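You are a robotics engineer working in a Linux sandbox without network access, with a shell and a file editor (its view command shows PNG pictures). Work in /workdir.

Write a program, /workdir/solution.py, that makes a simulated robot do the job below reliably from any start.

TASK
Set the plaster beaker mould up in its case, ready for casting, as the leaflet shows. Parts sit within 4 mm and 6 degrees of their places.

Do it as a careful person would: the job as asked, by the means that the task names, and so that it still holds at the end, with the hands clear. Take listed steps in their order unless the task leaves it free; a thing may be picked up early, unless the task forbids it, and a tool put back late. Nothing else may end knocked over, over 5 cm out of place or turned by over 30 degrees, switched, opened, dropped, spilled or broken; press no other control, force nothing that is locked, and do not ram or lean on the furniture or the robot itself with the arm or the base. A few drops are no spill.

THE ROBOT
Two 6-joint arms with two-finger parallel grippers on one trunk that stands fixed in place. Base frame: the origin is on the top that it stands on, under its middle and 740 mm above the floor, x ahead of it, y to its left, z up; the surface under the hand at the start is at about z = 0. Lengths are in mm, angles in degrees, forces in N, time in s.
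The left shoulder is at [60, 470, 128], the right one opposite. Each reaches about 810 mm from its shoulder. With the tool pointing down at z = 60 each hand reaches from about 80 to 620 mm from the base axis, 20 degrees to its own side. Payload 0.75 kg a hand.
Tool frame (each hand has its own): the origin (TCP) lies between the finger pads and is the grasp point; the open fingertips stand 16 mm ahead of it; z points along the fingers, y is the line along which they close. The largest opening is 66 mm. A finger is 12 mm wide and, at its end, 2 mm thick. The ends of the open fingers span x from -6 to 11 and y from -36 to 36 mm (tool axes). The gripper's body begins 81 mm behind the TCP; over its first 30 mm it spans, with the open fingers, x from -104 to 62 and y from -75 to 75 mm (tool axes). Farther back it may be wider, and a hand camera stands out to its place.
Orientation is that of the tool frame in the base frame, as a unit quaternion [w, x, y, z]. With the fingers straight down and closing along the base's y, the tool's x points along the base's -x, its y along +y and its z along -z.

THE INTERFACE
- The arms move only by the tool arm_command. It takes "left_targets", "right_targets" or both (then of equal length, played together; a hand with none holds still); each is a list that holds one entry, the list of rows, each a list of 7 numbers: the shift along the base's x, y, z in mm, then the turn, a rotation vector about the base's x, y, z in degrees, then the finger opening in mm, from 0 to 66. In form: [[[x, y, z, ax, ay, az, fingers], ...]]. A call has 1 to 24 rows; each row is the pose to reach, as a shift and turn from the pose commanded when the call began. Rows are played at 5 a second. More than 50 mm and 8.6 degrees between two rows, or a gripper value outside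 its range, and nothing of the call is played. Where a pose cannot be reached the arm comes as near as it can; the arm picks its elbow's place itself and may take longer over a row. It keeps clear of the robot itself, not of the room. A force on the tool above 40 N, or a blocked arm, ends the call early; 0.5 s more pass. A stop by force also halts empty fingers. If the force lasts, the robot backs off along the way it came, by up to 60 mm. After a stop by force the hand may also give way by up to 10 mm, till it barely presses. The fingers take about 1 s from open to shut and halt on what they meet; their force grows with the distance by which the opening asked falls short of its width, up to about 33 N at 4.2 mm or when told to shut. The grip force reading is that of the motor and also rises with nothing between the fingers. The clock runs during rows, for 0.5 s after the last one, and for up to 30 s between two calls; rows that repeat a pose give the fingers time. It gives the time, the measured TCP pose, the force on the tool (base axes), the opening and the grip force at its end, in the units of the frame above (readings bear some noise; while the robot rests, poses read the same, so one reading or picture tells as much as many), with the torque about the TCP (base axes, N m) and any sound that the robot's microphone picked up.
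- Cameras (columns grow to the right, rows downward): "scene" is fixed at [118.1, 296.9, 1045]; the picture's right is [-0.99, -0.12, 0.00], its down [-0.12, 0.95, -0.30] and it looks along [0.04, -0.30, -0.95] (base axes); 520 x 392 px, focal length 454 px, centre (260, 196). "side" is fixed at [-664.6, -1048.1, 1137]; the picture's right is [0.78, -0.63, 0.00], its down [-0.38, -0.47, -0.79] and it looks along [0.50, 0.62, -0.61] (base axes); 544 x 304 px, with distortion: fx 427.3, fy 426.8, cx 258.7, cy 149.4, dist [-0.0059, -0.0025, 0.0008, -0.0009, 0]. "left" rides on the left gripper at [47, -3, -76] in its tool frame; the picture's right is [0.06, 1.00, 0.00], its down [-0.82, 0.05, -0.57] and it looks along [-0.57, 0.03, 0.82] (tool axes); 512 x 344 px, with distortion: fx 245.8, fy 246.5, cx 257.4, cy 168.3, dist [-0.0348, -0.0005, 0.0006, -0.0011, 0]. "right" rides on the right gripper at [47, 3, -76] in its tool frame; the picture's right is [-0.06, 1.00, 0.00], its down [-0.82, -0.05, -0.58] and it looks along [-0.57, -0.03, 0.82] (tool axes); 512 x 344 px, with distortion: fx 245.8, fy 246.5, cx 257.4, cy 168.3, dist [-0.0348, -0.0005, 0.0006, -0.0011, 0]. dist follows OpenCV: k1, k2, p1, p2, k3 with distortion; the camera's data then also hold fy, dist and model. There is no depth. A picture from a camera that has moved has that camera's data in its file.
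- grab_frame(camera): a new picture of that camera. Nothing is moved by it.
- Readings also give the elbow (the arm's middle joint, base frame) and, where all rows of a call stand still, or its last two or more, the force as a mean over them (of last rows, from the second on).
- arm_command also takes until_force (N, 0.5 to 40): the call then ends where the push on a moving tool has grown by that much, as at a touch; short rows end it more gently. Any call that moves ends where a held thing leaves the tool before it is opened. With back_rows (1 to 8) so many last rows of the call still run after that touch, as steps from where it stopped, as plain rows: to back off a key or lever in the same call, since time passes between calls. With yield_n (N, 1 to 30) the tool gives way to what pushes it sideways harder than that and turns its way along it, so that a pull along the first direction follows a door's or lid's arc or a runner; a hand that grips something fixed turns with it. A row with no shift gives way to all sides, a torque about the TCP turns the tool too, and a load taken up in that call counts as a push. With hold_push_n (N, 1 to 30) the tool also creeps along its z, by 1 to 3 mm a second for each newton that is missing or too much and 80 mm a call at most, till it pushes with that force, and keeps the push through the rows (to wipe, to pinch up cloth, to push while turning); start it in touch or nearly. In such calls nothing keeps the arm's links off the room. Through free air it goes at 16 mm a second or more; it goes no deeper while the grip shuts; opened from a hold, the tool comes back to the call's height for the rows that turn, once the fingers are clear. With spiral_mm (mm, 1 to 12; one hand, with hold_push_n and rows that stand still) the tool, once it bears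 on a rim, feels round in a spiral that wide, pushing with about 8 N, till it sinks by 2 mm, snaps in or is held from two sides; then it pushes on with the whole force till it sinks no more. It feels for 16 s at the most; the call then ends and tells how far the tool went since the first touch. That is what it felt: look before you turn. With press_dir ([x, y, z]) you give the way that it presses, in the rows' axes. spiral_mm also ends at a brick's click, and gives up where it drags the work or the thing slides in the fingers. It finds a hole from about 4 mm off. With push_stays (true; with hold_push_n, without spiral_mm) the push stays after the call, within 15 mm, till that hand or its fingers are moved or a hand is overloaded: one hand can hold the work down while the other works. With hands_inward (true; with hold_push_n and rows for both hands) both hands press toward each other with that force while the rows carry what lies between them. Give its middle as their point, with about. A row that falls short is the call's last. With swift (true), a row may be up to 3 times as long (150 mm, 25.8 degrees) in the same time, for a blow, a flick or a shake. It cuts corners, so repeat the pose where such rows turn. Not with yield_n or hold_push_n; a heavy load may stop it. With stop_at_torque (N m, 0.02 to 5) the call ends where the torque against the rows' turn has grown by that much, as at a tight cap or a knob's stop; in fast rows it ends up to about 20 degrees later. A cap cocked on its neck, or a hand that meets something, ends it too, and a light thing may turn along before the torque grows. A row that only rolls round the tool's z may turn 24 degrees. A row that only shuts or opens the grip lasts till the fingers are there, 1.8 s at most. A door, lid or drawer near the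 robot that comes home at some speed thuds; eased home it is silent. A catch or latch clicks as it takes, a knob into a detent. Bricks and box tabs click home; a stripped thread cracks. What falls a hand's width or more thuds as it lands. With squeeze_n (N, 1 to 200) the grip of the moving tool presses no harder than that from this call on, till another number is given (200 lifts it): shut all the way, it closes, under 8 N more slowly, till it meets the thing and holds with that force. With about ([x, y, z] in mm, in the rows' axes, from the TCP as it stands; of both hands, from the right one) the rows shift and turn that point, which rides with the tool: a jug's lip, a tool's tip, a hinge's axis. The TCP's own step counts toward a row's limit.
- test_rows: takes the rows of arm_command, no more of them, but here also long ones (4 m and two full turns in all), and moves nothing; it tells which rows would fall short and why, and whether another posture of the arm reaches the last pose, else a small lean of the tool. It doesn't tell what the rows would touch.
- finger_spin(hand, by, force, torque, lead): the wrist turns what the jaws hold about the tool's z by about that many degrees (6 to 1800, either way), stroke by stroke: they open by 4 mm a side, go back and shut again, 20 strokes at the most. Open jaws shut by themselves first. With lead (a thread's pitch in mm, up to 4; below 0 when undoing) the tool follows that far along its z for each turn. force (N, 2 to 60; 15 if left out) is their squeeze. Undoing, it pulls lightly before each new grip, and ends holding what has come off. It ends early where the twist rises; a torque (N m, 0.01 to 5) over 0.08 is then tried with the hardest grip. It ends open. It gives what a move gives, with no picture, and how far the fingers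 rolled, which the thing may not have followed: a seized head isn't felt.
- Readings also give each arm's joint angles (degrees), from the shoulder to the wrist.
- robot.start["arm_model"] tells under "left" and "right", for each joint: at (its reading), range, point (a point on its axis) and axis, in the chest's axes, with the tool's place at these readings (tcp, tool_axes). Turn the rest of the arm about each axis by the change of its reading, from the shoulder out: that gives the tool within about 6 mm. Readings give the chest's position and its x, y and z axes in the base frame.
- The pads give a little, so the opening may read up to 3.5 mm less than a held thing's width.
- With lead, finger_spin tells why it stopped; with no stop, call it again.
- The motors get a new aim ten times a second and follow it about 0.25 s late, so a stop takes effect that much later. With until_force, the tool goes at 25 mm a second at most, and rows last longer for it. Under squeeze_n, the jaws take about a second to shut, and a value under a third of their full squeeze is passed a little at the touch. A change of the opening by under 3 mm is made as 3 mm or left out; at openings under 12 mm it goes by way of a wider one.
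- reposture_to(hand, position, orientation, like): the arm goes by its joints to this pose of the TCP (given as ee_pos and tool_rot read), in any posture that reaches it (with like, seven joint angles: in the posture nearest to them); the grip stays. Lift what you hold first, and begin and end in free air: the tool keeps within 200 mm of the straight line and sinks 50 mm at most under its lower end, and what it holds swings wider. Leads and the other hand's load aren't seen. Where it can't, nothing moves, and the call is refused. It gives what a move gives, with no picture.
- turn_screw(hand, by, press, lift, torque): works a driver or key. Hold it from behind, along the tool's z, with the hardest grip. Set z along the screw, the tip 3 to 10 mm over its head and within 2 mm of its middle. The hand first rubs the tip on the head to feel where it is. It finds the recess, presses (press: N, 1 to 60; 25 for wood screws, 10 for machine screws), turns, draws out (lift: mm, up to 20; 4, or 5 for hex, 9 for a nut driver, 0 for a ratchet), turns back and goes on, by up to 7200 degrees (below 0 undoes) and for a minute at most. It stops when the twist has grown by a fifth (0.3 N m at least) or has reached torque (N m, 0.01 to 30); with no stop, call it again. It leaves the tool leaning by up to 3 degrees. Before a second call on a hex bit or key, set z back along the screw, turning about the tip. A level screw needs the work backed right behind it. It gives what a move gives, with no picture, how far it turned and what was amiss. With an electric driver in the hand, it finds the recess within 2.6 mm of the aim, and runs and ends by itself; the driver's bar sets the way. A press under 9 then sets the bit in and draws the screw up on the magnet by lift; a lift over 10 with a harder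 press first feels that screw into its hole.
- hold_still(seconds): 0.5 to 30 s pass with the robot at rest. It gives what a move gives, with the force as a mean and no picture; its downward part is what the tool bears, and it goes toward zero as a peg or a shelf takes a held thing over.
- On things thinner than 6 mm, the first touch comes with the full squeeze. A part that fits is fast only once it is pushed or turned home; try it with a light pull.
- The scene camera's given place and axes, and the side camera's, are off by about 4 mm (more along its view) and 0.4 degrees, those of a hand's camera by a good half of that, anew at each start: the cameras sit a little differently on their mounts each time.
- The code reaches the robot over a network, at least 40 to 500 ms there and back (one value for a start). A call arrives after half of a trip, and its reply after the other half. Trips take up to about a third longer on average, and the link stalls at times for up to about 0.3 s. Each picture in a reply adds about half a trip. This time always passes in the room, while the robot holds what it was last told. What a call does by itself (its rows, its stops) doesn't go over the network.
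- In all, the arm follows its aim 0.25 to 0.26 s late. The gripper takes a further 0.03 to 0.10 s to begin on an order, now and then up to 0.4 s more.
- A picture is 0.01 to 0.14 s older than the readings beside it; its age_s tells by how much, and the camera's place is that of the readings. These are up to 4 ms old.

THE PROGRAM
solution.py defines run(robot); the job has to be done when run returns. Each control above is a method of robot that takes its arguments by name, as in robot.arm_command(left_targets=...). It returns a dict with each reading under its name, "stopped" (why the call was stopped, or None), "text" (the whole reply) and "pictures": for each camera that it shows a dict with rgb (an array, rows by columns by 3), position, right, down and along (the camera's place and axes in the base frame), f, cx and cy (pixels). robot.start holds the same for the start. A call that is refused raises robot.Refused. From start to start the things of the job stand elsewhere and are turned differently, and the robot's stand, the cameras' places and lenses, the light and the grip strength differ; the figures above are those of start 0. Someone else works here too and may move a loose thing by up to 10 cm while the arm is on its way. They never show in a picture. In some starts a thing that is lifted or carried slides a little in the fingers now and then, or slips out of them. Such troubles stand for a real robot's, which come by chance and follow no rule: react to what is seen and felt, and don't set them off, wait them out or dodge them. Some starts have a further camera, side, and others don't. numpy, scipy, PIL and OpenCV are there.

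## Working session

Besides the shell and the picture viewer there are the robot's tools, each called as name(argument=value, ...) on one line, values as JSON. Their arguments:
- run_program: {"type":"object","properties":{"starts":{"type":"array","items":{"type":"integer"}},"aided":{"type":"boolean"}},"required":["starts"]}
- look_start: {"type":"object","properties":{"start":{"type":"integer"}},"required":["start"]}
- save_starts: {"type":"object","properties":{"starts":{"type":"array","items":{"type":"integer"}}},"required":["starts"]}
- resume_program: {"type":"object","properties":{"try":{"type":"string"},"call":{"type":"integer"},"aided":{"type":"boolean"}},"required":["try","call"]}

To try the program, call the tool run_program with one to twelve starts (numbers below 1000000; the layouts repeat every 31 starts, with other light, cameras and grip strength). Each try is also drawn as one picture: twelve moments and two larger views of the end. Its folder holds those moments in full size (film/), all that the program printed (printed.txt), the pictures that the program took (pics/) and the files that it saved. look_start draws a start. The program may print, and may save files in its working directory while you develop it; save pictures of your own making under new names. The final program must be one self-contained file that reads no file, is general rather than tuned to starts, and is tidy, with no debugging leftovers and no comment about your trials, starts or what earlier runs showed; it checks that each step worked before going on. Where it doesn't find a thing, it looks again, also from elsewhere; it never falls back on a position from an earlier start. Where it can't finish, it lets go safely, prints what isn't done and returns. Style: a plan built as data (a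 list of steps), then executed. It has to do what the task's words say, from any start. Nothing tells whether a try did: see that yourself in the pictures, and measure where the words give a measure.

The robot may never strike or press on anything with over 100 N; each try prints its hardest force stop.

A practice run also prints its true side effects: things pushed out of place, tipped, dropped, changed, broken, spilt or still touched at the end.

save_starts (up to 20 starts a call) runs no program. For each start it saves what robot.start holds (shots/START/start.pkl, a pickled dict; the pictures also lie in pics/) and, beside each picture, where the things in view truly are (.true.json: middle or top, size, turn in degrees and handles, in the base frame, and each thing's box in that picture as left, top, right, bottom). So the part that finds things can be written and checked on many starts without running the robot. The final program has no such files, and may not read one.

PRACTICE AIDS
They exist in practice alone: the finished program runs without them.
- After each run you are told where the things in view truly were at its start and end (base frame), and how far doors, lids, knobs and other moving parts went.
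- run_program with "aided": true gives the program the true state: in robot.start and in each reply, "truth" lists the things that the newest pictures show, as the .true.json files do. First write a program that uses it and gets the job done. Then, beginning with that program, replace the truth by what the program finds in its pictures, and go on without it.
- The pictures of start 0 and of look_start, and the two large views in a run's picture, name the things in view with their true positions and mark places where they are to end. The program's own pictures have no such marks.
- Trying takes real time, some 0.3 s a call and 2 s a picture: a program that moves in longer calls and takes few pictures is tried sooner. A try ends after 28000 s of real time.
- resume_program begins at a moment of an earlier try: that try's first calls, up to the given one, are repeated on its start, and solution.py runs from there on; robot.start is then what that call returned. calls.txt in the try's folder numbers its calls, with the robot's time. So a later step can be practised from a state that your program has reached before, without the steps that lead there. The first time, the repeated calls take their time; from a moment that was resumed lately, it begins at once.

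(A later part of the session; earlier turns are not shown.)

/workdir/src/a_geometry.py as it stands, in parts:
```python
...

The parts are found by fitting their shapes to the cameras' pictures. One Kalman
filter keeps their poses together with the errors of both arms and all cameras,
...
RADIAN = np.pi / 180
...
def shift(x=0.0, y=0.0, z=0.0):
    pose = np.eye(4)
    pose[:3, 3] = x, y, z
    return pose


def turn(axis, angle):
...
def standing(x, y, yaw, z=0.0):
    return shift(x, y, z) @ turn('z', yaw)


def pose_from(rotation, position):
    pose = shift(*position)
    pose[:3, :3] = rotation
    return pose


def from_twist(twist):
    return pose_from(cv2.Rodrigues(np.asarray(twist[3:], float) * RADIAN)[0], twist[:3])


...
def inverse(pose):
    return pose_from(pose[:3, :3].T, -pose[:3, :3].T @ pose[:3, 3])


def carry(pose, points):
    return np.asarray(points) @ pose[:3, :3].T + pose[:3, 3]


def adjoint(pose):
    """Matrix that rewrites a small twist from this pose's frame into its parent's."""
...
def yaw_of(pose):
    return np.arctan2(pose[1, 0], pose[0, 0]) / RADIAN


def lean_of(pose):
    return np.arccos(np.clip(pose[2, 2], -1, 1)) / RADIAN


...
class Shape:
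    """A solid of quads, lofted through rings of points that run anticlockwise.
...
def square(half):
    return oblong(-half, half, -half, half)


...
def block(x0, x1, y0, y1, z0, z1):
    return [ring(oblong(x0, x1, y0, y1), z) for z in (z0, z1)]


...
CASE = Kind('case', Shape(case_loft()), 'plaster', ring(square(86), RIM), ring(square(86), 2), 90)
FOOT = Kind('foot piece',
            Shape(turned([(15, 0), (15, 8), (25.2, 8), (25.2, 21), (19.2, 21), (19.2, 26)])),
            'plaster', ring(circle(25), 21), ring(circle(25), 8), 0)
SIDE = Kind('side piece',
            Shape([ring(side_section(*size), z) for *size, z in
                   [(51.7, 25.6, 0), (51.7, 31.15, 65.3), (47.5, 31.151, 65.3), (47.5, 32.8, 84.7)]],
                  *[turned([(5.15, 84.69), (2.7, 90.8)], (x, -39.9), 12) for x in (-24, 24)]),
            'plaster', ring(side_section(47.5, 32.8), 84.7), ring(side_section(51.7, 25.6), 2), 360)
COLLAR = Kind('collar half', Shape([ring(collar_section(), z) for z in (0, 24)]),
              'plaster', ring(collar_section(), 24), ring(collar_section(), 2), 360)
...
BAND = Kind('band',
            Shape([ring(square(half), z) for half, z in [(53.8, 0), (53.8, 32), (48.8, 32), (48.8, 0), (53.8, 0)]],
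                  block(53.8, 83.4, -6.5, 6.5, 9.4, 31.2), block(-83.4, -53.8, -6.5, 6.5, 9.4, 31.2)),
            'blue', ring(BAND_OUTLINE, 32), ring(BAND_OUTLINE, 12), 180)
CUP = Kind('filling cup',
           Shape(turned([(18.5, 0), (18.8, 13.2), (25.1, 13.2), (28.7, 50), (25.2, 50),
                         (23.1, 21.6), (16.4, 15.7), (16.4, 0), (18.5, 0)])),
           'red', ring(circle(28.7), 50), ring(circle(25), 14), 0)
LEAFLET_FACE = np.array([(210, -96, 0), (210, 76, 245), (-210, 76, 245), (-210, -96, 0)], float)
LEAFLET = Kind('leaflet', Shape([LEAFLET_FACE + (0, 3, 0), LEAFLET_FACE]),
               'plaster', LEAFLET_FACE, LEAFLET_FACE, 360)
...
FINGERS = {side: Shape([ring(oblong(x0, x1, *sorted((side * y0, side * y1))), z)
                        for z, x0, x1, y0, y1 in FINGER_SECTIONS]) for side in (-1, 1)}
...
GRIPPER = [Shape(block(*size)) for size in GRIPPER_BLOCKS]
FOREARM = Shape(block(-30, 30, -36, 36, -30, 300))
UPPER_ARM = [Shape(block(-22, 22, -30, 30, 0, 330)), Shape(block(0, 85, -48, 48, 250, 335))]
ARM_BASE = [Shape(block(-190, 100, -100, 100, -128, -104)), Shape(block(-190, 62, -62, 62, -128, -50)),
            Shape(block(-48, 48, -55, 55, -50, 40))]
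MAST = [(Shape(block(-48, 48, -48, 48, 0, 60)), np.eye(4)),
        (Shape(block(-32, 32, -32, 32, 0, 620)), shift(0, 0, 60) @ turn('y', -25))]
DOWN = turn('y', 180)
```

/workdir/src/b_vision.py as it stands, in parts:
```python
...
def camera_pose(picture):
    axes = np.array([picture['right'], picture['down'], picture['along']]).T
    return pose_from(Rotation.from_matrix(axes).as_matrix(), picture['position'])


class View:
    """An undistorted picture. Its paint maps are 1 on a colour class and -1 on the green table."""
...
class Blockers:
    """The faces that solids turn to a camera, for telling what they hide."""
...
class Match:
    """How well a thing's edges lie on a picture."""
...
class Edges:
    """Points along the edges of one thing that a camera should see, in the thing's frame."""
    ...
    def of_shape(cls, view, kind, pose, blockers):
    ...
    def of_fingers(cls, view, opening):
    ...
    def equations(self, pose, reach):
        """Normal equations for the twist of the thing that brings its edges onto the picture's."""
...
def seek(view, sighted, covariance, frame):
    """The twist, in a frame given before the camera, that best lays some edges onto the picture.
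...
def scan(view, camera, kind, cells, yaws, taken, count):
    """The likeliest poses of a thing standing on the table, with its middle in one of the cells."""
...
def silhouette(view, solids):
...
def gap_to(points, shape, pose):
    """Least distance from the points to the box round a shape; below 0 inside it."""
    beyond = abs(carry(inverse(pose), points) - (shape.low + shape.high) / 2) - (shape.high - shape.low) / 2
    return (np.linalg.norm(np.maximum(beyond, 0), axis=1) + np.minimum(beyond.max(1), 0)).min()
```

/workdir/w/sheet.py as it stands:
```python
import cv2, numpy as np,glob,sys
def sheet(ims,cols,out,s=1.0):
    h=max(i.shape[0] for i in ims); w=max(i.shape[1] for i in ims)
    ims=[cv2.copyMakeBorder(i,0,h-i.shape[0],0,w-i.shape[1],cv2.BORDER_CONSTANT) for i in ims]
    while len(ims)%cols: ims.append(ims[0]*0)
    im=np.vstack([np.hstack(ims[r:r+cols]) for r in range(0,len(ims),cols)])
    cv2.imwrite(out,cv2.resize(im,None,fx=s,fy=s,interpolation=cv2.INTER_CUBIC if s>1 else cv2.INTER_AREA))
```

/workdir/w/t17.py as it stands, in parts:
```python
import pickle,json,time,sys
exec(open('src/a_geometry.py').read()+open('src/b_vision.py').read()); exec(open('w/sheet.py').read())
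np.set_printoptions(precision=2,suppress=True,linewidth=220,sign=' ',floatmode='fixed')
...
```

View /workdir/w/a.png

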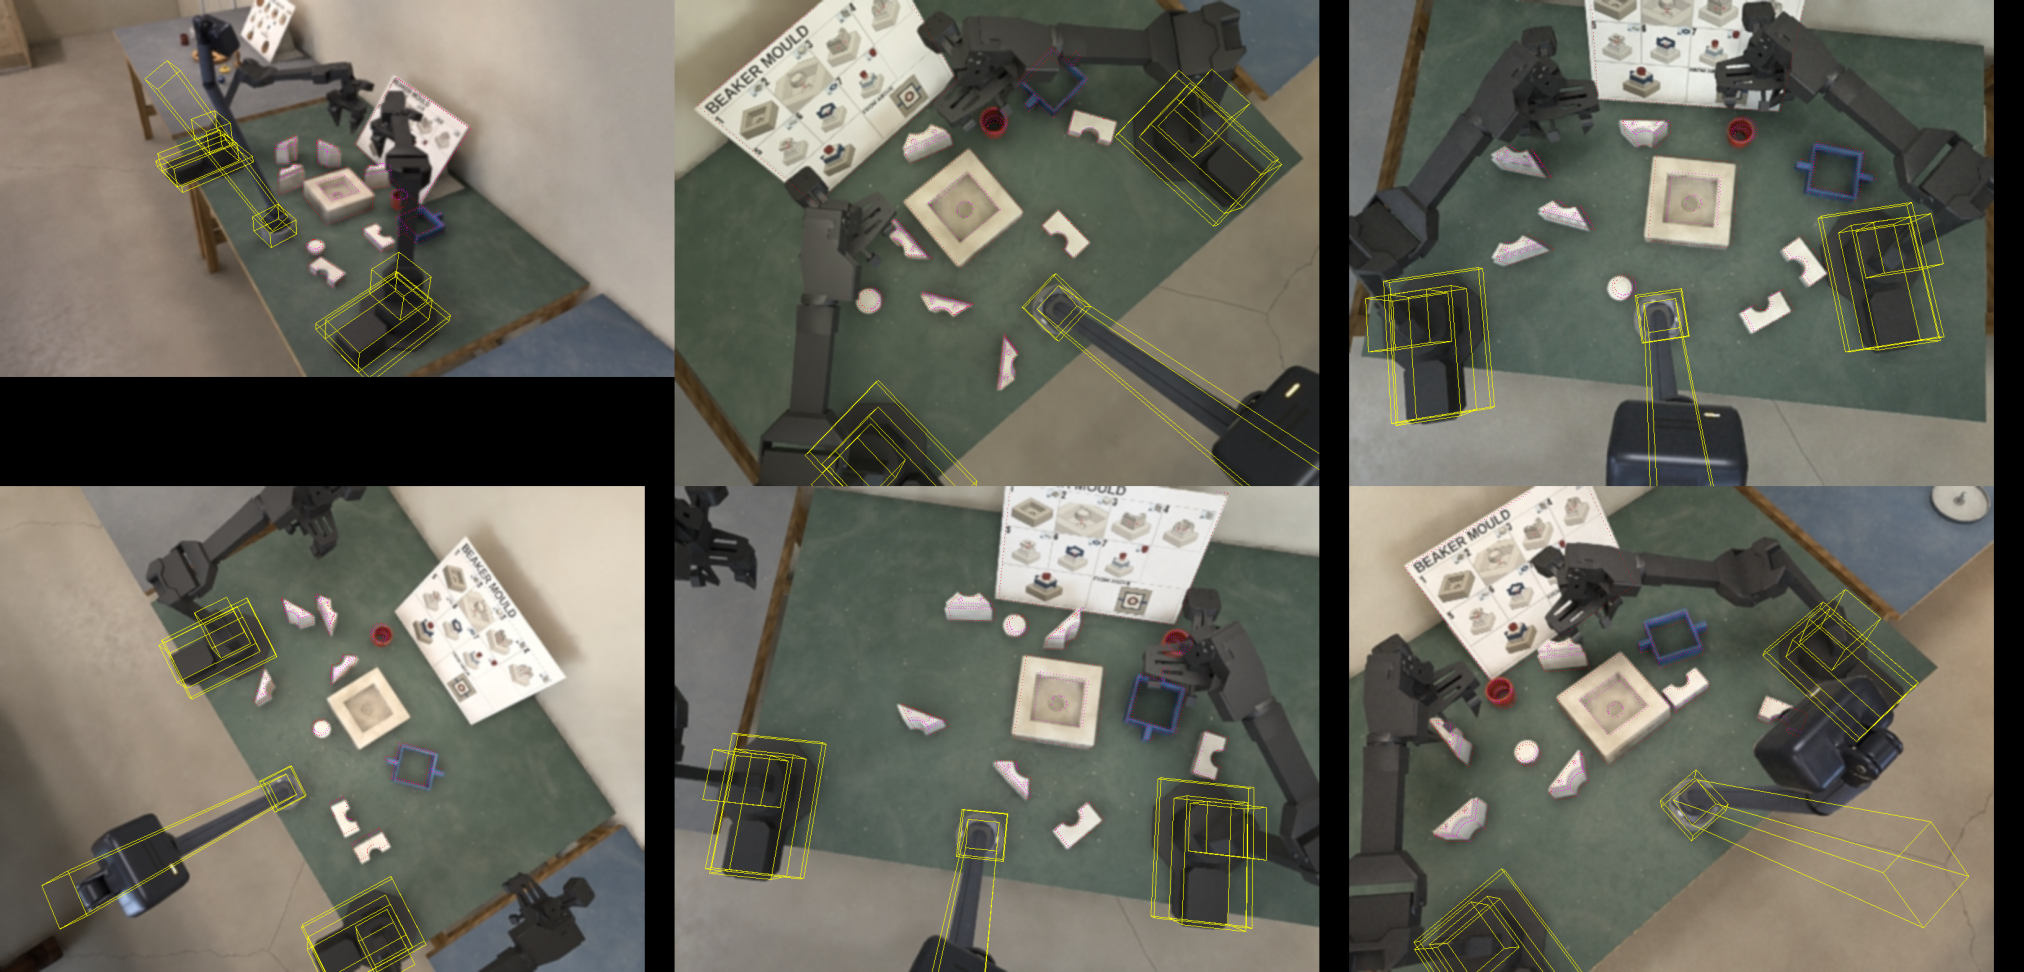

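```bash
cd /workdir/src; python3 - <<'EOF'
s=open('a_geometry.py').read()
s=s.replace("[(210, -96, 0), (210, 76, 245), (-210, 76, 245), (-210, -96, 0)]","[(213, -97, 0), (213, 79, 251), (-213, 79, 251), (-213, -97, 0)]")
s=s.replace("""ARM_BASE = [Shape(block(-190, 100, -100, 100, -128, -104)), Shape(block(-190, 62, -62, 62, -128, -50)),
            Shape(block(-48, 48, -55, 55, -50, 40))]""","""ARM_BASE = [Shape(block(*size)) for size in [(-100, 100, -45, 45, -128, -106), (-45, 45, -100, 100, -128, -106),
                                             (-78, 78, -78, 78, -128, -106), (-190, 60, -58, 58, -128, -50),
                                             (-48, 48, -55, 55, -50, 40)]]""")
s=s.replace("(Shape(block(-32, 32, -32, 32, 0, 620)), shift(0, 0, 60) @ turn('y', -25))]","(Shape(block(-32, 32, -32, 32, 0, 500)), shift(0, 0, 60) @ turn('y', -21))]")
open('a_geometry.py','w').write(s)
EOF
cat > c_world.py <<'EOF'
# ---------------------------------------------------------------- kinematics

SHOULDERS = {'left': np.array([60.0, 470, 128]), 'right': np.array([60.0, -470, 128])}
JOINT_AXES = 'zyyzyz'
LINKS = [shift(), shift(), shift(60, 0, 300), shift(0, 0, 300), shift(), shift()]
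HAND_LENGTH = 199.8
JOINTS_LOW = np.array([-165, -95, 23, -100, 14, -166])
JOINTS_HIGH = np.array([165, 64, 168, 100, 119, 166])


def joint_frames(side, joints):
    """The frame behind each joint, and last the tool's."""
    frames = [shift(*SHOULDERS[side])]
    for link, axis, angle in zip(LINKS, JOINT_AXES, joints):
        frames.append(frames[-1] @ link @ turn(axis, angle))
    return frames[1:] + [frames[-1] @ shift(z=HAND_LENGTH)]


def tool_at(side, joints):
    return joint_frames(side, joints)[-1]


def joint_twists(frames):
    return np.array([adjoint(frame)[:, 3 + 'xyz'.index(axis)] for frame, axis in zip(frames, JOINT_AXES)]).T


def joints_for(side, tool):
    """Joint angles with the elbow up; beyond its reach the arm is stretched toward the pose."""
    wrist = tool[:3, 3] - HAND_LENGTH * tool[:3, 2] - SHOULDERS[side]
    upper, lower, offset = np.hypot(60, 300), 300, np.arctan2(60, 300)
    bend = np.arccos(np.clip((wrist @ wrist - upper ** 2 - lower ** 2) / (2 * upper * lower), -1, 1))
    rise = np.arctan2(np.hypot(*wrist[:2]), wrist[2]) - np.arctan2(lower * np.sin(bend), upper + lower * np.cos(bend))
    arm = np.array([np.arctan2(wrist[1], wrist[0]), rise - offset, bend + offset]) / RADIAN
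    hand = (turn('z', arm[0]) @ turn('y', arm[1] + arm[2])).T @ tool
    return np.r_[arm, np.arctan2(hand[1, 2], hand[0, 2]) / RADIAN, lean_of(hand),
                 np.arctan2(hand[2, 1], -hand[2, 0]) / RADIAN]


def within_limits(joints, margin=0.0):
    return bool(((joints > JOINTS_LOW + margin) & (joints < JOINTS_HIGH - margin)).all())


# ---------------------------------------------------------------- what is known of the room

ON_TABLE = (1, 1, 0.03, 0.03, 0.03, 1)


class Node:
    """A frame that the filter estimates, relative to its parent or to the base."""

    def __init__(self, span, parent=None, pose=None):
        self.span, self.parent, self.pose = span, parent, pose

    def locate(self, change):
        """Its pose in the base frame after a change of the state, and its twist per further change."""
        pose, gain = self.parent.locate(change) if self.parent else (np.eye(4), np.zeros((6, len(change))))
        pose = pose @ self.pose @ from_twist(change[self.span])
        gain[:, self.span] += adjoint(pose)
        return pose, gain

    def commit(self, change):
        if self.pose is not None:
            self.pose = self.pose @ from_twist(change[self.span])

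    @property
    def place(self):
        return self.parent.place @ self.pose if self.parent else self.pose


class Thing(Node):
    """A part, the case or the leaflet; its pose is None while it is not found."""

    def __init__(self, span, kind):
        super().__init__(span)
        self.kind = kind

    @property
    def middle(self):
        return carry(self.place, (self.kind.shape.low + self.kind.shape.high) / 2)


class Hand:
    """An arm's true tool frame. It differs from the read one by errors of the arm's foot and
    joints, which stay, and by a small remainder that changes with the posture."""

    ERRORS = [6, 3, 2.5, 0.3, 0.35, 0.05] + [1, 0.5, 0.5, 2.8, 2, 1.8] + [0.35] * 3 + [0.08] * 3

    def __init__(self, span, side):
        self.span, self.side = span, side
        self.errors = np.zeros(18)
        self.joints, self.opening, self.joints_seen = None, None, None

    def frames(self, joints, errors=None):
        errors = self.errors if errors is None else errors
        foot = shift(*SHOULDERS[self.side]) @ from_twist(errors[:6]) @ shift(*-SHOULDERS[self.side])
        frames = [foot @ frame for frame in joint_frames(self.side, joints + errors[6:12])]
        frames[-1] = frames[-1] @ from_twist(errors[12:])
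        return frames

    def locate(self, change):
        frames = self.frames(self.joints, self.errors + change[self.span])
        gain = np.zeros((6, len(change)))
        gain[:, self.span] = np.hstack([adjoint(shift(*SHOULDERS[self.side])), joint_twists(frames),
                                        adjoint(frames[-1])])
        return frames[-1], gain

    def commit(self, change):
        self.errors = self.errors + change[self.span]

    @property
    def place(self):
        return self.frames(self.joints)[-1]

    def joints_for(self, tool):
        """The joint readings at which the tool is truly at this pose."""
        foot = shift(*SHOULDERS[self.side]) @ from_twist(self.errors[:6]) @ shift(*-SHOULDERS[self.side])
        return joints_for(self.side, inverse(foot) @ tool @ inverse(from_twist(self.errors[12:]))) - self.errors[6:12]

    def solids(self, joints=None, opening=None):
        """The fingers, then the gripper, then the arm's links."""
        frames = self.frames(self.joints if joints is None else joints)
        opening = self.opening if opening is None else opening
        return ([(shape, frames[-1] @ shift(y=side * opening / 2)) for side, shape in FINGERS.items()]
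                + [(shape, frames[-1]) for shape in GRIPPER] + [(FOREARM, frames[2])]
                + [(shape, frames[1]) for shape in UPPER_ARM])


FIXTURES = MAST + [(shape, shift(*shoulder)) for shape in ARM_BASE for shoulder in SHOULDERS.values()]


class World:
    """Kalman filter over both arms, the cameras and the things."""

    def __init__(self, start):
        self.covariance = np.zeros((0, 0))
        self.hands = {side: Hand(self._extend(Hand.ERRORS), side) for side in SHOULDERS}
        self.read(start)
        self.cameras = {'scene': Node(self._extend([3, 3, 6, 0.3, 0.3, 0.3]), None,
                                      camera_pose(start['pictures']['scene']))}
        self.mounts = {}
        for side, hand in self.hands.items():
            self.mounts[side] = inverse(hand.place) @ camera_pose(start['pictures'][side])
            self.cameras[side] = Node(self._extend([1.7, 1.7, 3.2, 0.2, 0.2, 0.2]), hand, self.mounts[side])
        kinds = [LEAFLET, CASE, BAND, CUP, FOOT] + [SIDE] * 4 + [COLLAR] * 2
        self.things = [Thing(self._extend([1] * 6), kind) for kind in kinds]
        self.leaflet, self.case = self.things[:2]

    def _extend(self, sigmas):
        size = len(self.covariance)
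        self.covariance = np.diag(np.r_[np.diag(self.covariance), np.square(sigmas)])
        return slice(size, size + len(sigmas))

    def read(self, reply):
        for side, hand in self.hands.items():
            w, x, y, z = reply[f'{side}_tool_rot']
            tool = pose_from(Rotation.from_quat([x, y, z, w]).as_matrix(), reply[f'{side}_ee_pos'])
            hand.joints, hand.opening = joints_for(side, tool), reply[f'{side}_width']

    @property
    def known(self):
        return [thing for thing in self.things if thing.pose is not None]

    @property
    def missing(self):
        return [thing for thing in self.things if thing.pose is None]

    def put(self, thing, parent, place, sigmas):
        """Starts a thing's estimate anew, at a pose in the base frame."""
        thing.parent, thing.pose = parent, inverse(parent.place) @ place if parent else place
        self.covariance[thing.span], self.covariance[:, thing.span] = 0, 0
        self.loosen(thing, np.diag(np.square(sigmas)))

    def loosen(self, thing, covariance):
        self.covariance[thing.span, thing.span] += covariance

    def forget(self, thing):
        thing.parent = thing.pose = None

    def solids(self, camera, without=()):
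        """All that may hide something, as this camera has it before it."""
        solids = [(thing.kind.shape, thing.place) for thing in self.known if thing not in without] + FIXTURES
        for hand in self.hands.values():
            solids += hand.solids()[:2 if camera.parent is hand else None]
        return [(shape, inverse(camera.place) @ pose) for shape, pose in solids]

    def take_in(self, name, picture):
        """Notes where a picture was taken from, and gives its view."""
        if name in self.hands:
            self.hands[name].joints = joints_for(name, camera_pose(picture) @ inverse(self.mounts[name]))
        for hand in self.hands.values():
            moved = np.inf if hand.joints_seen is None else np.linalg.norm(hand.joints - hand.joints_seen)
            kept, hand.joints_seen = 0.97 * np.exp(-moved / 40), hand.joints
            rest = slice(hand.span.stop - 6, hand.span.stop)
            hand.errors[12:] *= kept
            self.covariance[rest] *= kept
            self.covariance[:, rest] *= kept
            self.covariance[rest, rest] += (1 - kept ** 2) * np.diag(np.square(Hand.ERRORS[12:]))
        return View(picture)

    def before(self, camera, node, change):
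        """A node's pose before a camera, and its twist there per change of the state."""
        (eye, eye_gain), (pose, gain) = camera.locate(change), node.locate(change)
        return inverse(eye) @ pose, adjoint(inverse(pose)) @ (gain - eye_gain)

    def _sight(self, view, camera, things, change):
        eye = camera.locate(change)[0]
        solids = [(shape, inverse(eye) @ camera.place @ pose) for shape, pose in self.solids(camera, self.known)]
        poses = {thing: inverse(eye) @ thing.locate(change)[0] for thing in self.known}
        if camera.parent:
            solids[len(FIXTURES):] = self.solids(camera, self.known)[len(FIXTURES):]
        blockers = Blockers(solids + [(thing.kind.shape, pose) for thing, pose in poses.items()])
        sighted = {thing: Edges.of_shape(view, thing.kind, poses[thing], blockers) for thing in things}
        return {thing: edges for thing, edges in sighted.items() if len(edges.points) >= 12}

    def _solve(self, camera, sighted, change, reaches):
        """Iterated Kalman update; gives the change of the state and the covariance after it."""
        misfit = np.diag(np.square([0.15, 0.15, 0.15, 0.1, 0.1, 0.1]))
        for reach in reaches:
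            information, pull = np.zeros_like(self.covariance), np.zeros(len(change))
            for node, edges in sighted.items():
                pose, gain = self.before(camera, node, change)
                matrix, vector = edges.equations(pose, reach)
                damp = np.linalg.inv(np.eye(6) + matrix @ misfit)
                information += gain.T @ damp @ matrix @ gain
                pull += gain.T @ damp @ vector
            after = np.linalg.solve(np.eye(len(change)) + self.covariance @ information, self.covariance)
            change = after @ (information @ change + pull)
        return change, (after + after.T) / 2

    def _seek(self, view, camera, sighted, change):
        """Widens the search for some nodes that move as one, if they are too uncertain for tracking."""
        lead = max(sighted, key=lambda node: len(sighted[node].points))
        frame, gain = self.before(camera, lead, change)
        spread = gain @ self.covariance @ gain.T
        middle = sighted[lead].points.mean(0)
        size = np.linalg.norm(sighted[lead].points - middle, axis=1).max()
        local = adjoint(shift(*-middle)) @ spread @ adjoint(shift(*-middle)).T
        doubt = np.sqrt(np.trace(local[:3, :3]) + np.trace(local[3:, 3:]) * (size * RADIAN) ** 2)
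        if doubt * view.focal[0] / carry(frame, middle)[2] < 4:
            return change
        pairs = [(edges, self.before(camera, node, change)[0]) for node, edges in sighted.items()]
        twist = seek(view, pairs, spread, frame)
        return change + self.covariance @ gain.T @ np.linalg.solve(spread + 1e-6 * np.eye(6), twist)

    def _commit(self, change, covariance):
        self.covariance = covariance
        for node in [*self.hands.values(), *self.cameras.values(), *self.things]:
            node.commit(change)

    def fit_fingers(self, view, side):
        """Learns from the fingers in a hand's picture how its camera sits."""
        camera, hand = self.cameras[side], self.hands[side]
        sighted = {hand: Edges.of_fingers(view, hand.opening)}
        change = self._seek(view, camera, sighted, np.zeros(len(self.covariance)))
        change, covariance = self._solve(camera, sighted, change, (4, 3, 2, 2))
        match = sighted[hand].match(self.before(camera, hand, change)[0])
        if match.sharp > 0.7:
            self._commit(change, covariance)
        return match.sharp > 0.7

    def track(self, view, name, doubted=None):
        """Fits the known things to a picture, and tells how well each of them matches.

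        The doubted thing, or else the whole scene, is sought more widely first. Things
        that do not match are left out of the update.
        """
        camera, none = self.cameras[name], np.zeros(len(self.covariance))
        things = [thing for thing in self.known if thing is not self.leaflet]
        matches = dict.fromkeys(self.things, Match())
        sighted, start = self._sight(view, camera, things, none), none
        room = {thing: edges for thing, edges in sighted.items()
                if thing is not doubted and not isinstance(thing.parent, Hand)}
        if room:
            start = self._seek(view, camera, room, start)
        if doubted in sighted:
            if room:
                start = self._solve(camera, self._sight(view, camera, room, start), start, (6, 4, 3))[0]
            start = self._seek(view, camera, {doubted: sighted[doubted]}, start)
        if start.any():
            sighted = self._sight(view, camera, things, start)
        while sighted:
            change = self._solve(camera, sighted, start, (6, 5, 4, 3))[0]
            sighted = self._sight(view, camera, sighted, change)
            change, covariance = self._solve(camera, sighted, change, (3, 2, 2))
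            matches.update({thing: edges.match(self.before(camera, thing, change)[0])
                            for thing, edges in sighted.items()})
            if not any(matches[thing].bad for thing in sighted):
                if any(matches[thing].good for thing in sighted):
                    self._commit(change, covariance)
                break
            sighted = {thing: edges for thing, edges in sighted.items() if not matches[thing].bad}
        return matches

    def find_missing(self, view, name):
        """Searches a picture for the missing things, standing anywhere on the table."""
        camera = self.cameras[name]
        for kinds in ([LEAFLET], [CASE], [BAND, CUP, SIDE, COLLAR, FOOT]):
            if not any(thing.kind in kinds for thing in self.missing):
                continue
            solids = self.solids(camera)
            taken = silhouette(view, solids)
            offers = []
            for kind in kinds:
                wanted = sum(thing.kind is kind for thing in self.missing)
                if wanted or kind in (SIDE, COLLAR):
                    for pose in scan(view, camera.place, kind, *search_grid(kind), taken, 3 + 3 * wanted):
                        pose, match, alone = fit_standing(view, camera.place, kind, pose, solids)
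                        merit = match.sharp + 0.5 * match.filled + 0.3 * alone
                        if match.seen and merit > (0.6 if kind is LEAFLET else 1.0):
                            offers.append((merit, kind, pose))
            claimed = [(thing.kind, thing.place) for thing in self.known if not isinstance(thing.parent, Hand)]
            for _, kind, pose in sorted(offers, key=lambda offer: -offer[0]):
                if not any(overlap(kind, pose, *other) for other in claimed):
                    claimed.append((kind, pose))
                    thing = next((thing for thing in self.missing if thing.kind is kind), None)
                    if thing:
                        self.put(thing, None, squared(kind, pose), np.multiply(ON_TABLE, (4, 4, 1, 1, 1, 3)))


def search_grid(kind):
    """The cells and the turns at which a kind of thing is looked for."""
    if kind is LEAFLET:
        return np.mgrid[380:850:9, -500:500:9].reshape(2, -1).T, np.arange(-130, -49, 4)
    step = 5 if kind is CASE else 3
    cells = np.mgrid[-100:660:step, -640:640:step].reshape(2, -1).T
    return cells, np.arange(0, kind.period or 1, 10 if kind.period == 360 else 5)


def overlap(kind, pose, other_kind, other_pose):
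    """Whether two standing things would share their ground."""
    if LEAFLET in (kind, other_kind):
        return False
    core = [carry(at, k.base.mean(0) + 0.6 * (k.base - k.base.mean(0)) + (0, 0, 5))
            for k, at in ((kind, pose), (other_kind, other_pose))]
    return min(gap_to(core[0], other_kind.shape, other_pose), gap_to(core[1], kind.shape, pose)) < -3


def squared(kind, pose):
    """Of the case's like poses, the one in which its y points away from the robot."""
    if kind is not CASE:
        return pose
    return pose @ turn('z', -90 * np.round((yaw_of(pose) + 90) / 90))


EOF
cd ..; cat > w/lib.py <<'EOF'
import os
os.environ['OMP_NUM_THREADS']=os.environ['OPENBLAS_NUM_THREADS']='1'
import pickle,json,time,sys,glob
for f in sorted(glob.glob('/workdir/src/[a-x]_*.py')): exec(compile(open(f).read(),f,'exec'))
exec(open('/workdir/w/sheet.py').read())
cv2.setNumThreads(1)
np.set_printoptions(precision=2,suppress=True,linewidth=220,sign=' ',floatmode='fixed')
K={'side piece':SIDE,'collar half':COLLAR,'foot piece':FOOT,'filling cup':CUP,'mould band':BAND,'mould case':CASE,'leaflet':LEAFLET}
def tp(t): return standing(*t['centre'][:2],t['yaw'])@shift(0,{'side piece':35.,'collar half':23.75}.get(t['name'],0))
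def truths(s):
    th={}
    for f in glob.glob(f'/workdir/shots/{s}/pics/*.true.json'):
        for t in json.load(open(f))['things']: th[tuple(t['centre'])]=t
    return list(th.values())
def perr(th,truth):
    c=[t for t in truth if K[t['name']] is th.kind]
    if not c: return np.array([99.,99])
    mid=th.kind.base.mean(0)*(1,1,0)
    d=[np.linalg.norm(carry(tp(t),mid)[:2]-carry(th.place,mid)[:2]) for t in c]; t=c[int(np.argmin(d))]; p=th.kind.period or 1e-3
    return np.array([min(d),(yaw_of(th.place)-t['yaw']+p/2)%p-p/2])
EOF
cat > w/t18.py <<'EOF'
exec(open('w/lib.py').read())
fs=fit_standing; rec=[]
def fit_standing(view,camera,kind,pose,solids):
    r=fs(view,camera,kind,pose,solids); th=Thing(None,kind); th.pose=r[0]; e=perr(th,truth); rec.append((kind.name,e[0]<(25 if kind is LEAFLET else 14) and abs(e[1])<8,r[1].samples,r[1].sharp,r[1].filled,r[2],s)); return r
for s in range(int(sys.argv[1]),40,2):
    st=pickle.load(open(f'shots/{s}/start.pkl','rb')); truth=truths(s); t0=time.time()
    W=World(st); v=W.take_in('scene',st['pictures']['scene']); W.find_missing(v,'scene'); t1=time.time(); m=W.track(v,'scene'); t2=time.time()
    ok=[W.fit_fingers(W.take_in(c,st['pictures'][c]),c) for c in('left','right')]
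    print(s,'%.1f %.1f %.1f'%(t1-t0,t2-t1,time.time()-t2),int(ok[0]),int(ok[1]),' '.join(t.kind.name[:2]+(' --' if t.pose is None else '%3.0f/%2.0f'%tuple(perr(t,truth))) for t in W.things))
pickle.dump(rec,open(f'w/rec{sys.argv[1]}.pkl','wb'))
EOF
python3 w/t18.py 0 > w/o0.txt 2>&1 & python3 w/t18.py 1 > w/o1.txt 2>&1; wait; cat w/o0.txt w/o1.txt
```

```text
Traceback (most recent call last):
  File "/workdir/w/t18.py", line 7, in <module>
    W=World(st); v=W.take_in('scene',st['pictures']['scene']); W.find_missing(v,'scene'); t1=time.time(); m=W.track(v,'scene'); t2=time.time()
                                                               ~~~~~~~~~~~~~~^^^^^^^^^^^
  File "/workdir/src/c_world.py", line 306, in find_missing
    for pose in scan(view, camera.place, kind, *search_grid(kind), taken, 3 + 3 * wanted):
                ~~~~^^^^^^^^^^^^^^^^^^^^^^^^^^^^^^^^^^^^^^^^^^^^^^^^^^^^^^^^^^^^^^^^^^^^^
  File "/workdir/src/b_vision.py", line 253, in scan
    likely = np.flatnonzero(read_at(paint, view.project(cells[0][:, None] + offsets[:42:6])).mean(1) > 0.3)[:30000]
                            ~~~~~~~^^^^^^^^^^^^^^^^^^^^^^^^^^^^^^^^^^^^^^^^^^^^^^^^^^^^^^^^^
  File "/workdir/src/b_vision.py", line 6, in read_at
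    values = cv2.remap(image, grid, None, cv2.INTER_LINEAR, borderValue=(outside,) * 3)
cv2.error: OpenCV(4.12.0) /io/opencv/modules/imgproc/src/imgwarp.cpp:1713: error: (-215:Assertion failed) dst.cols < SHRT_MAX && dst.rows < SHRT_MAX && src.cols < SHRT_MAX && src.rows < SHRT_MAX in function 'remap'

Traceback (most recent call last):
  File "/workdir/w/t18.py", line 7, in <module>
    W=World(st); v=W.take_in('scene',st['pictures']['scene']); W.find_missing(v,'scene'); t1=time.time(); m=W.track(v,'scene'); t2=time.time()
                                                               ~~~~~~~~~~~~~~^^^^^^^^^^^
  File "/workdir/src/c_world.py", line 306, in find_missing
    for pose in scan(view, camera.place, kind, *search_grid(kind), taken, 3 + 3 * wanted):
                ~~~~^^^^^^^^^^^^^^^^^^^^^^^^^^^^^^^^^^^^^^^^^^^^^^^^^^^^^^^^^^^^^^^^^^^^^
  File "/workdir/src/b_vision.py", line 253, in scan
    likely = np.flatnonzero(read_at(paint, view.project(cells[0][:, None] + offsets[:42:6])).mean(1) > 0.3)[:30000]
                            ~~~~~~~^^^^^^^^^^^^^^^^^^^^^^^^^^^^^^^^^^^^^^^^^^^^^^^^^^^^^^^^^
  File "/workdir/src/b_vision.py", line 6, in read_at
    values = cv2.remap(image, grid, None, cv2.INTER_LINEAR, borderValue=(outside,) * 3)
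cv2.error: OpenCV(4.12.0) /io/opencv/modules/imgproc/src/imgwarp.cpp:1713: error: (-215:Assertion failed) dst.cols < SHRT_MAX && dst.rows < SHRT_MAX && src.cols < SHRT_MAX && src.rows < SHRT_MAX in function 'remap'
```

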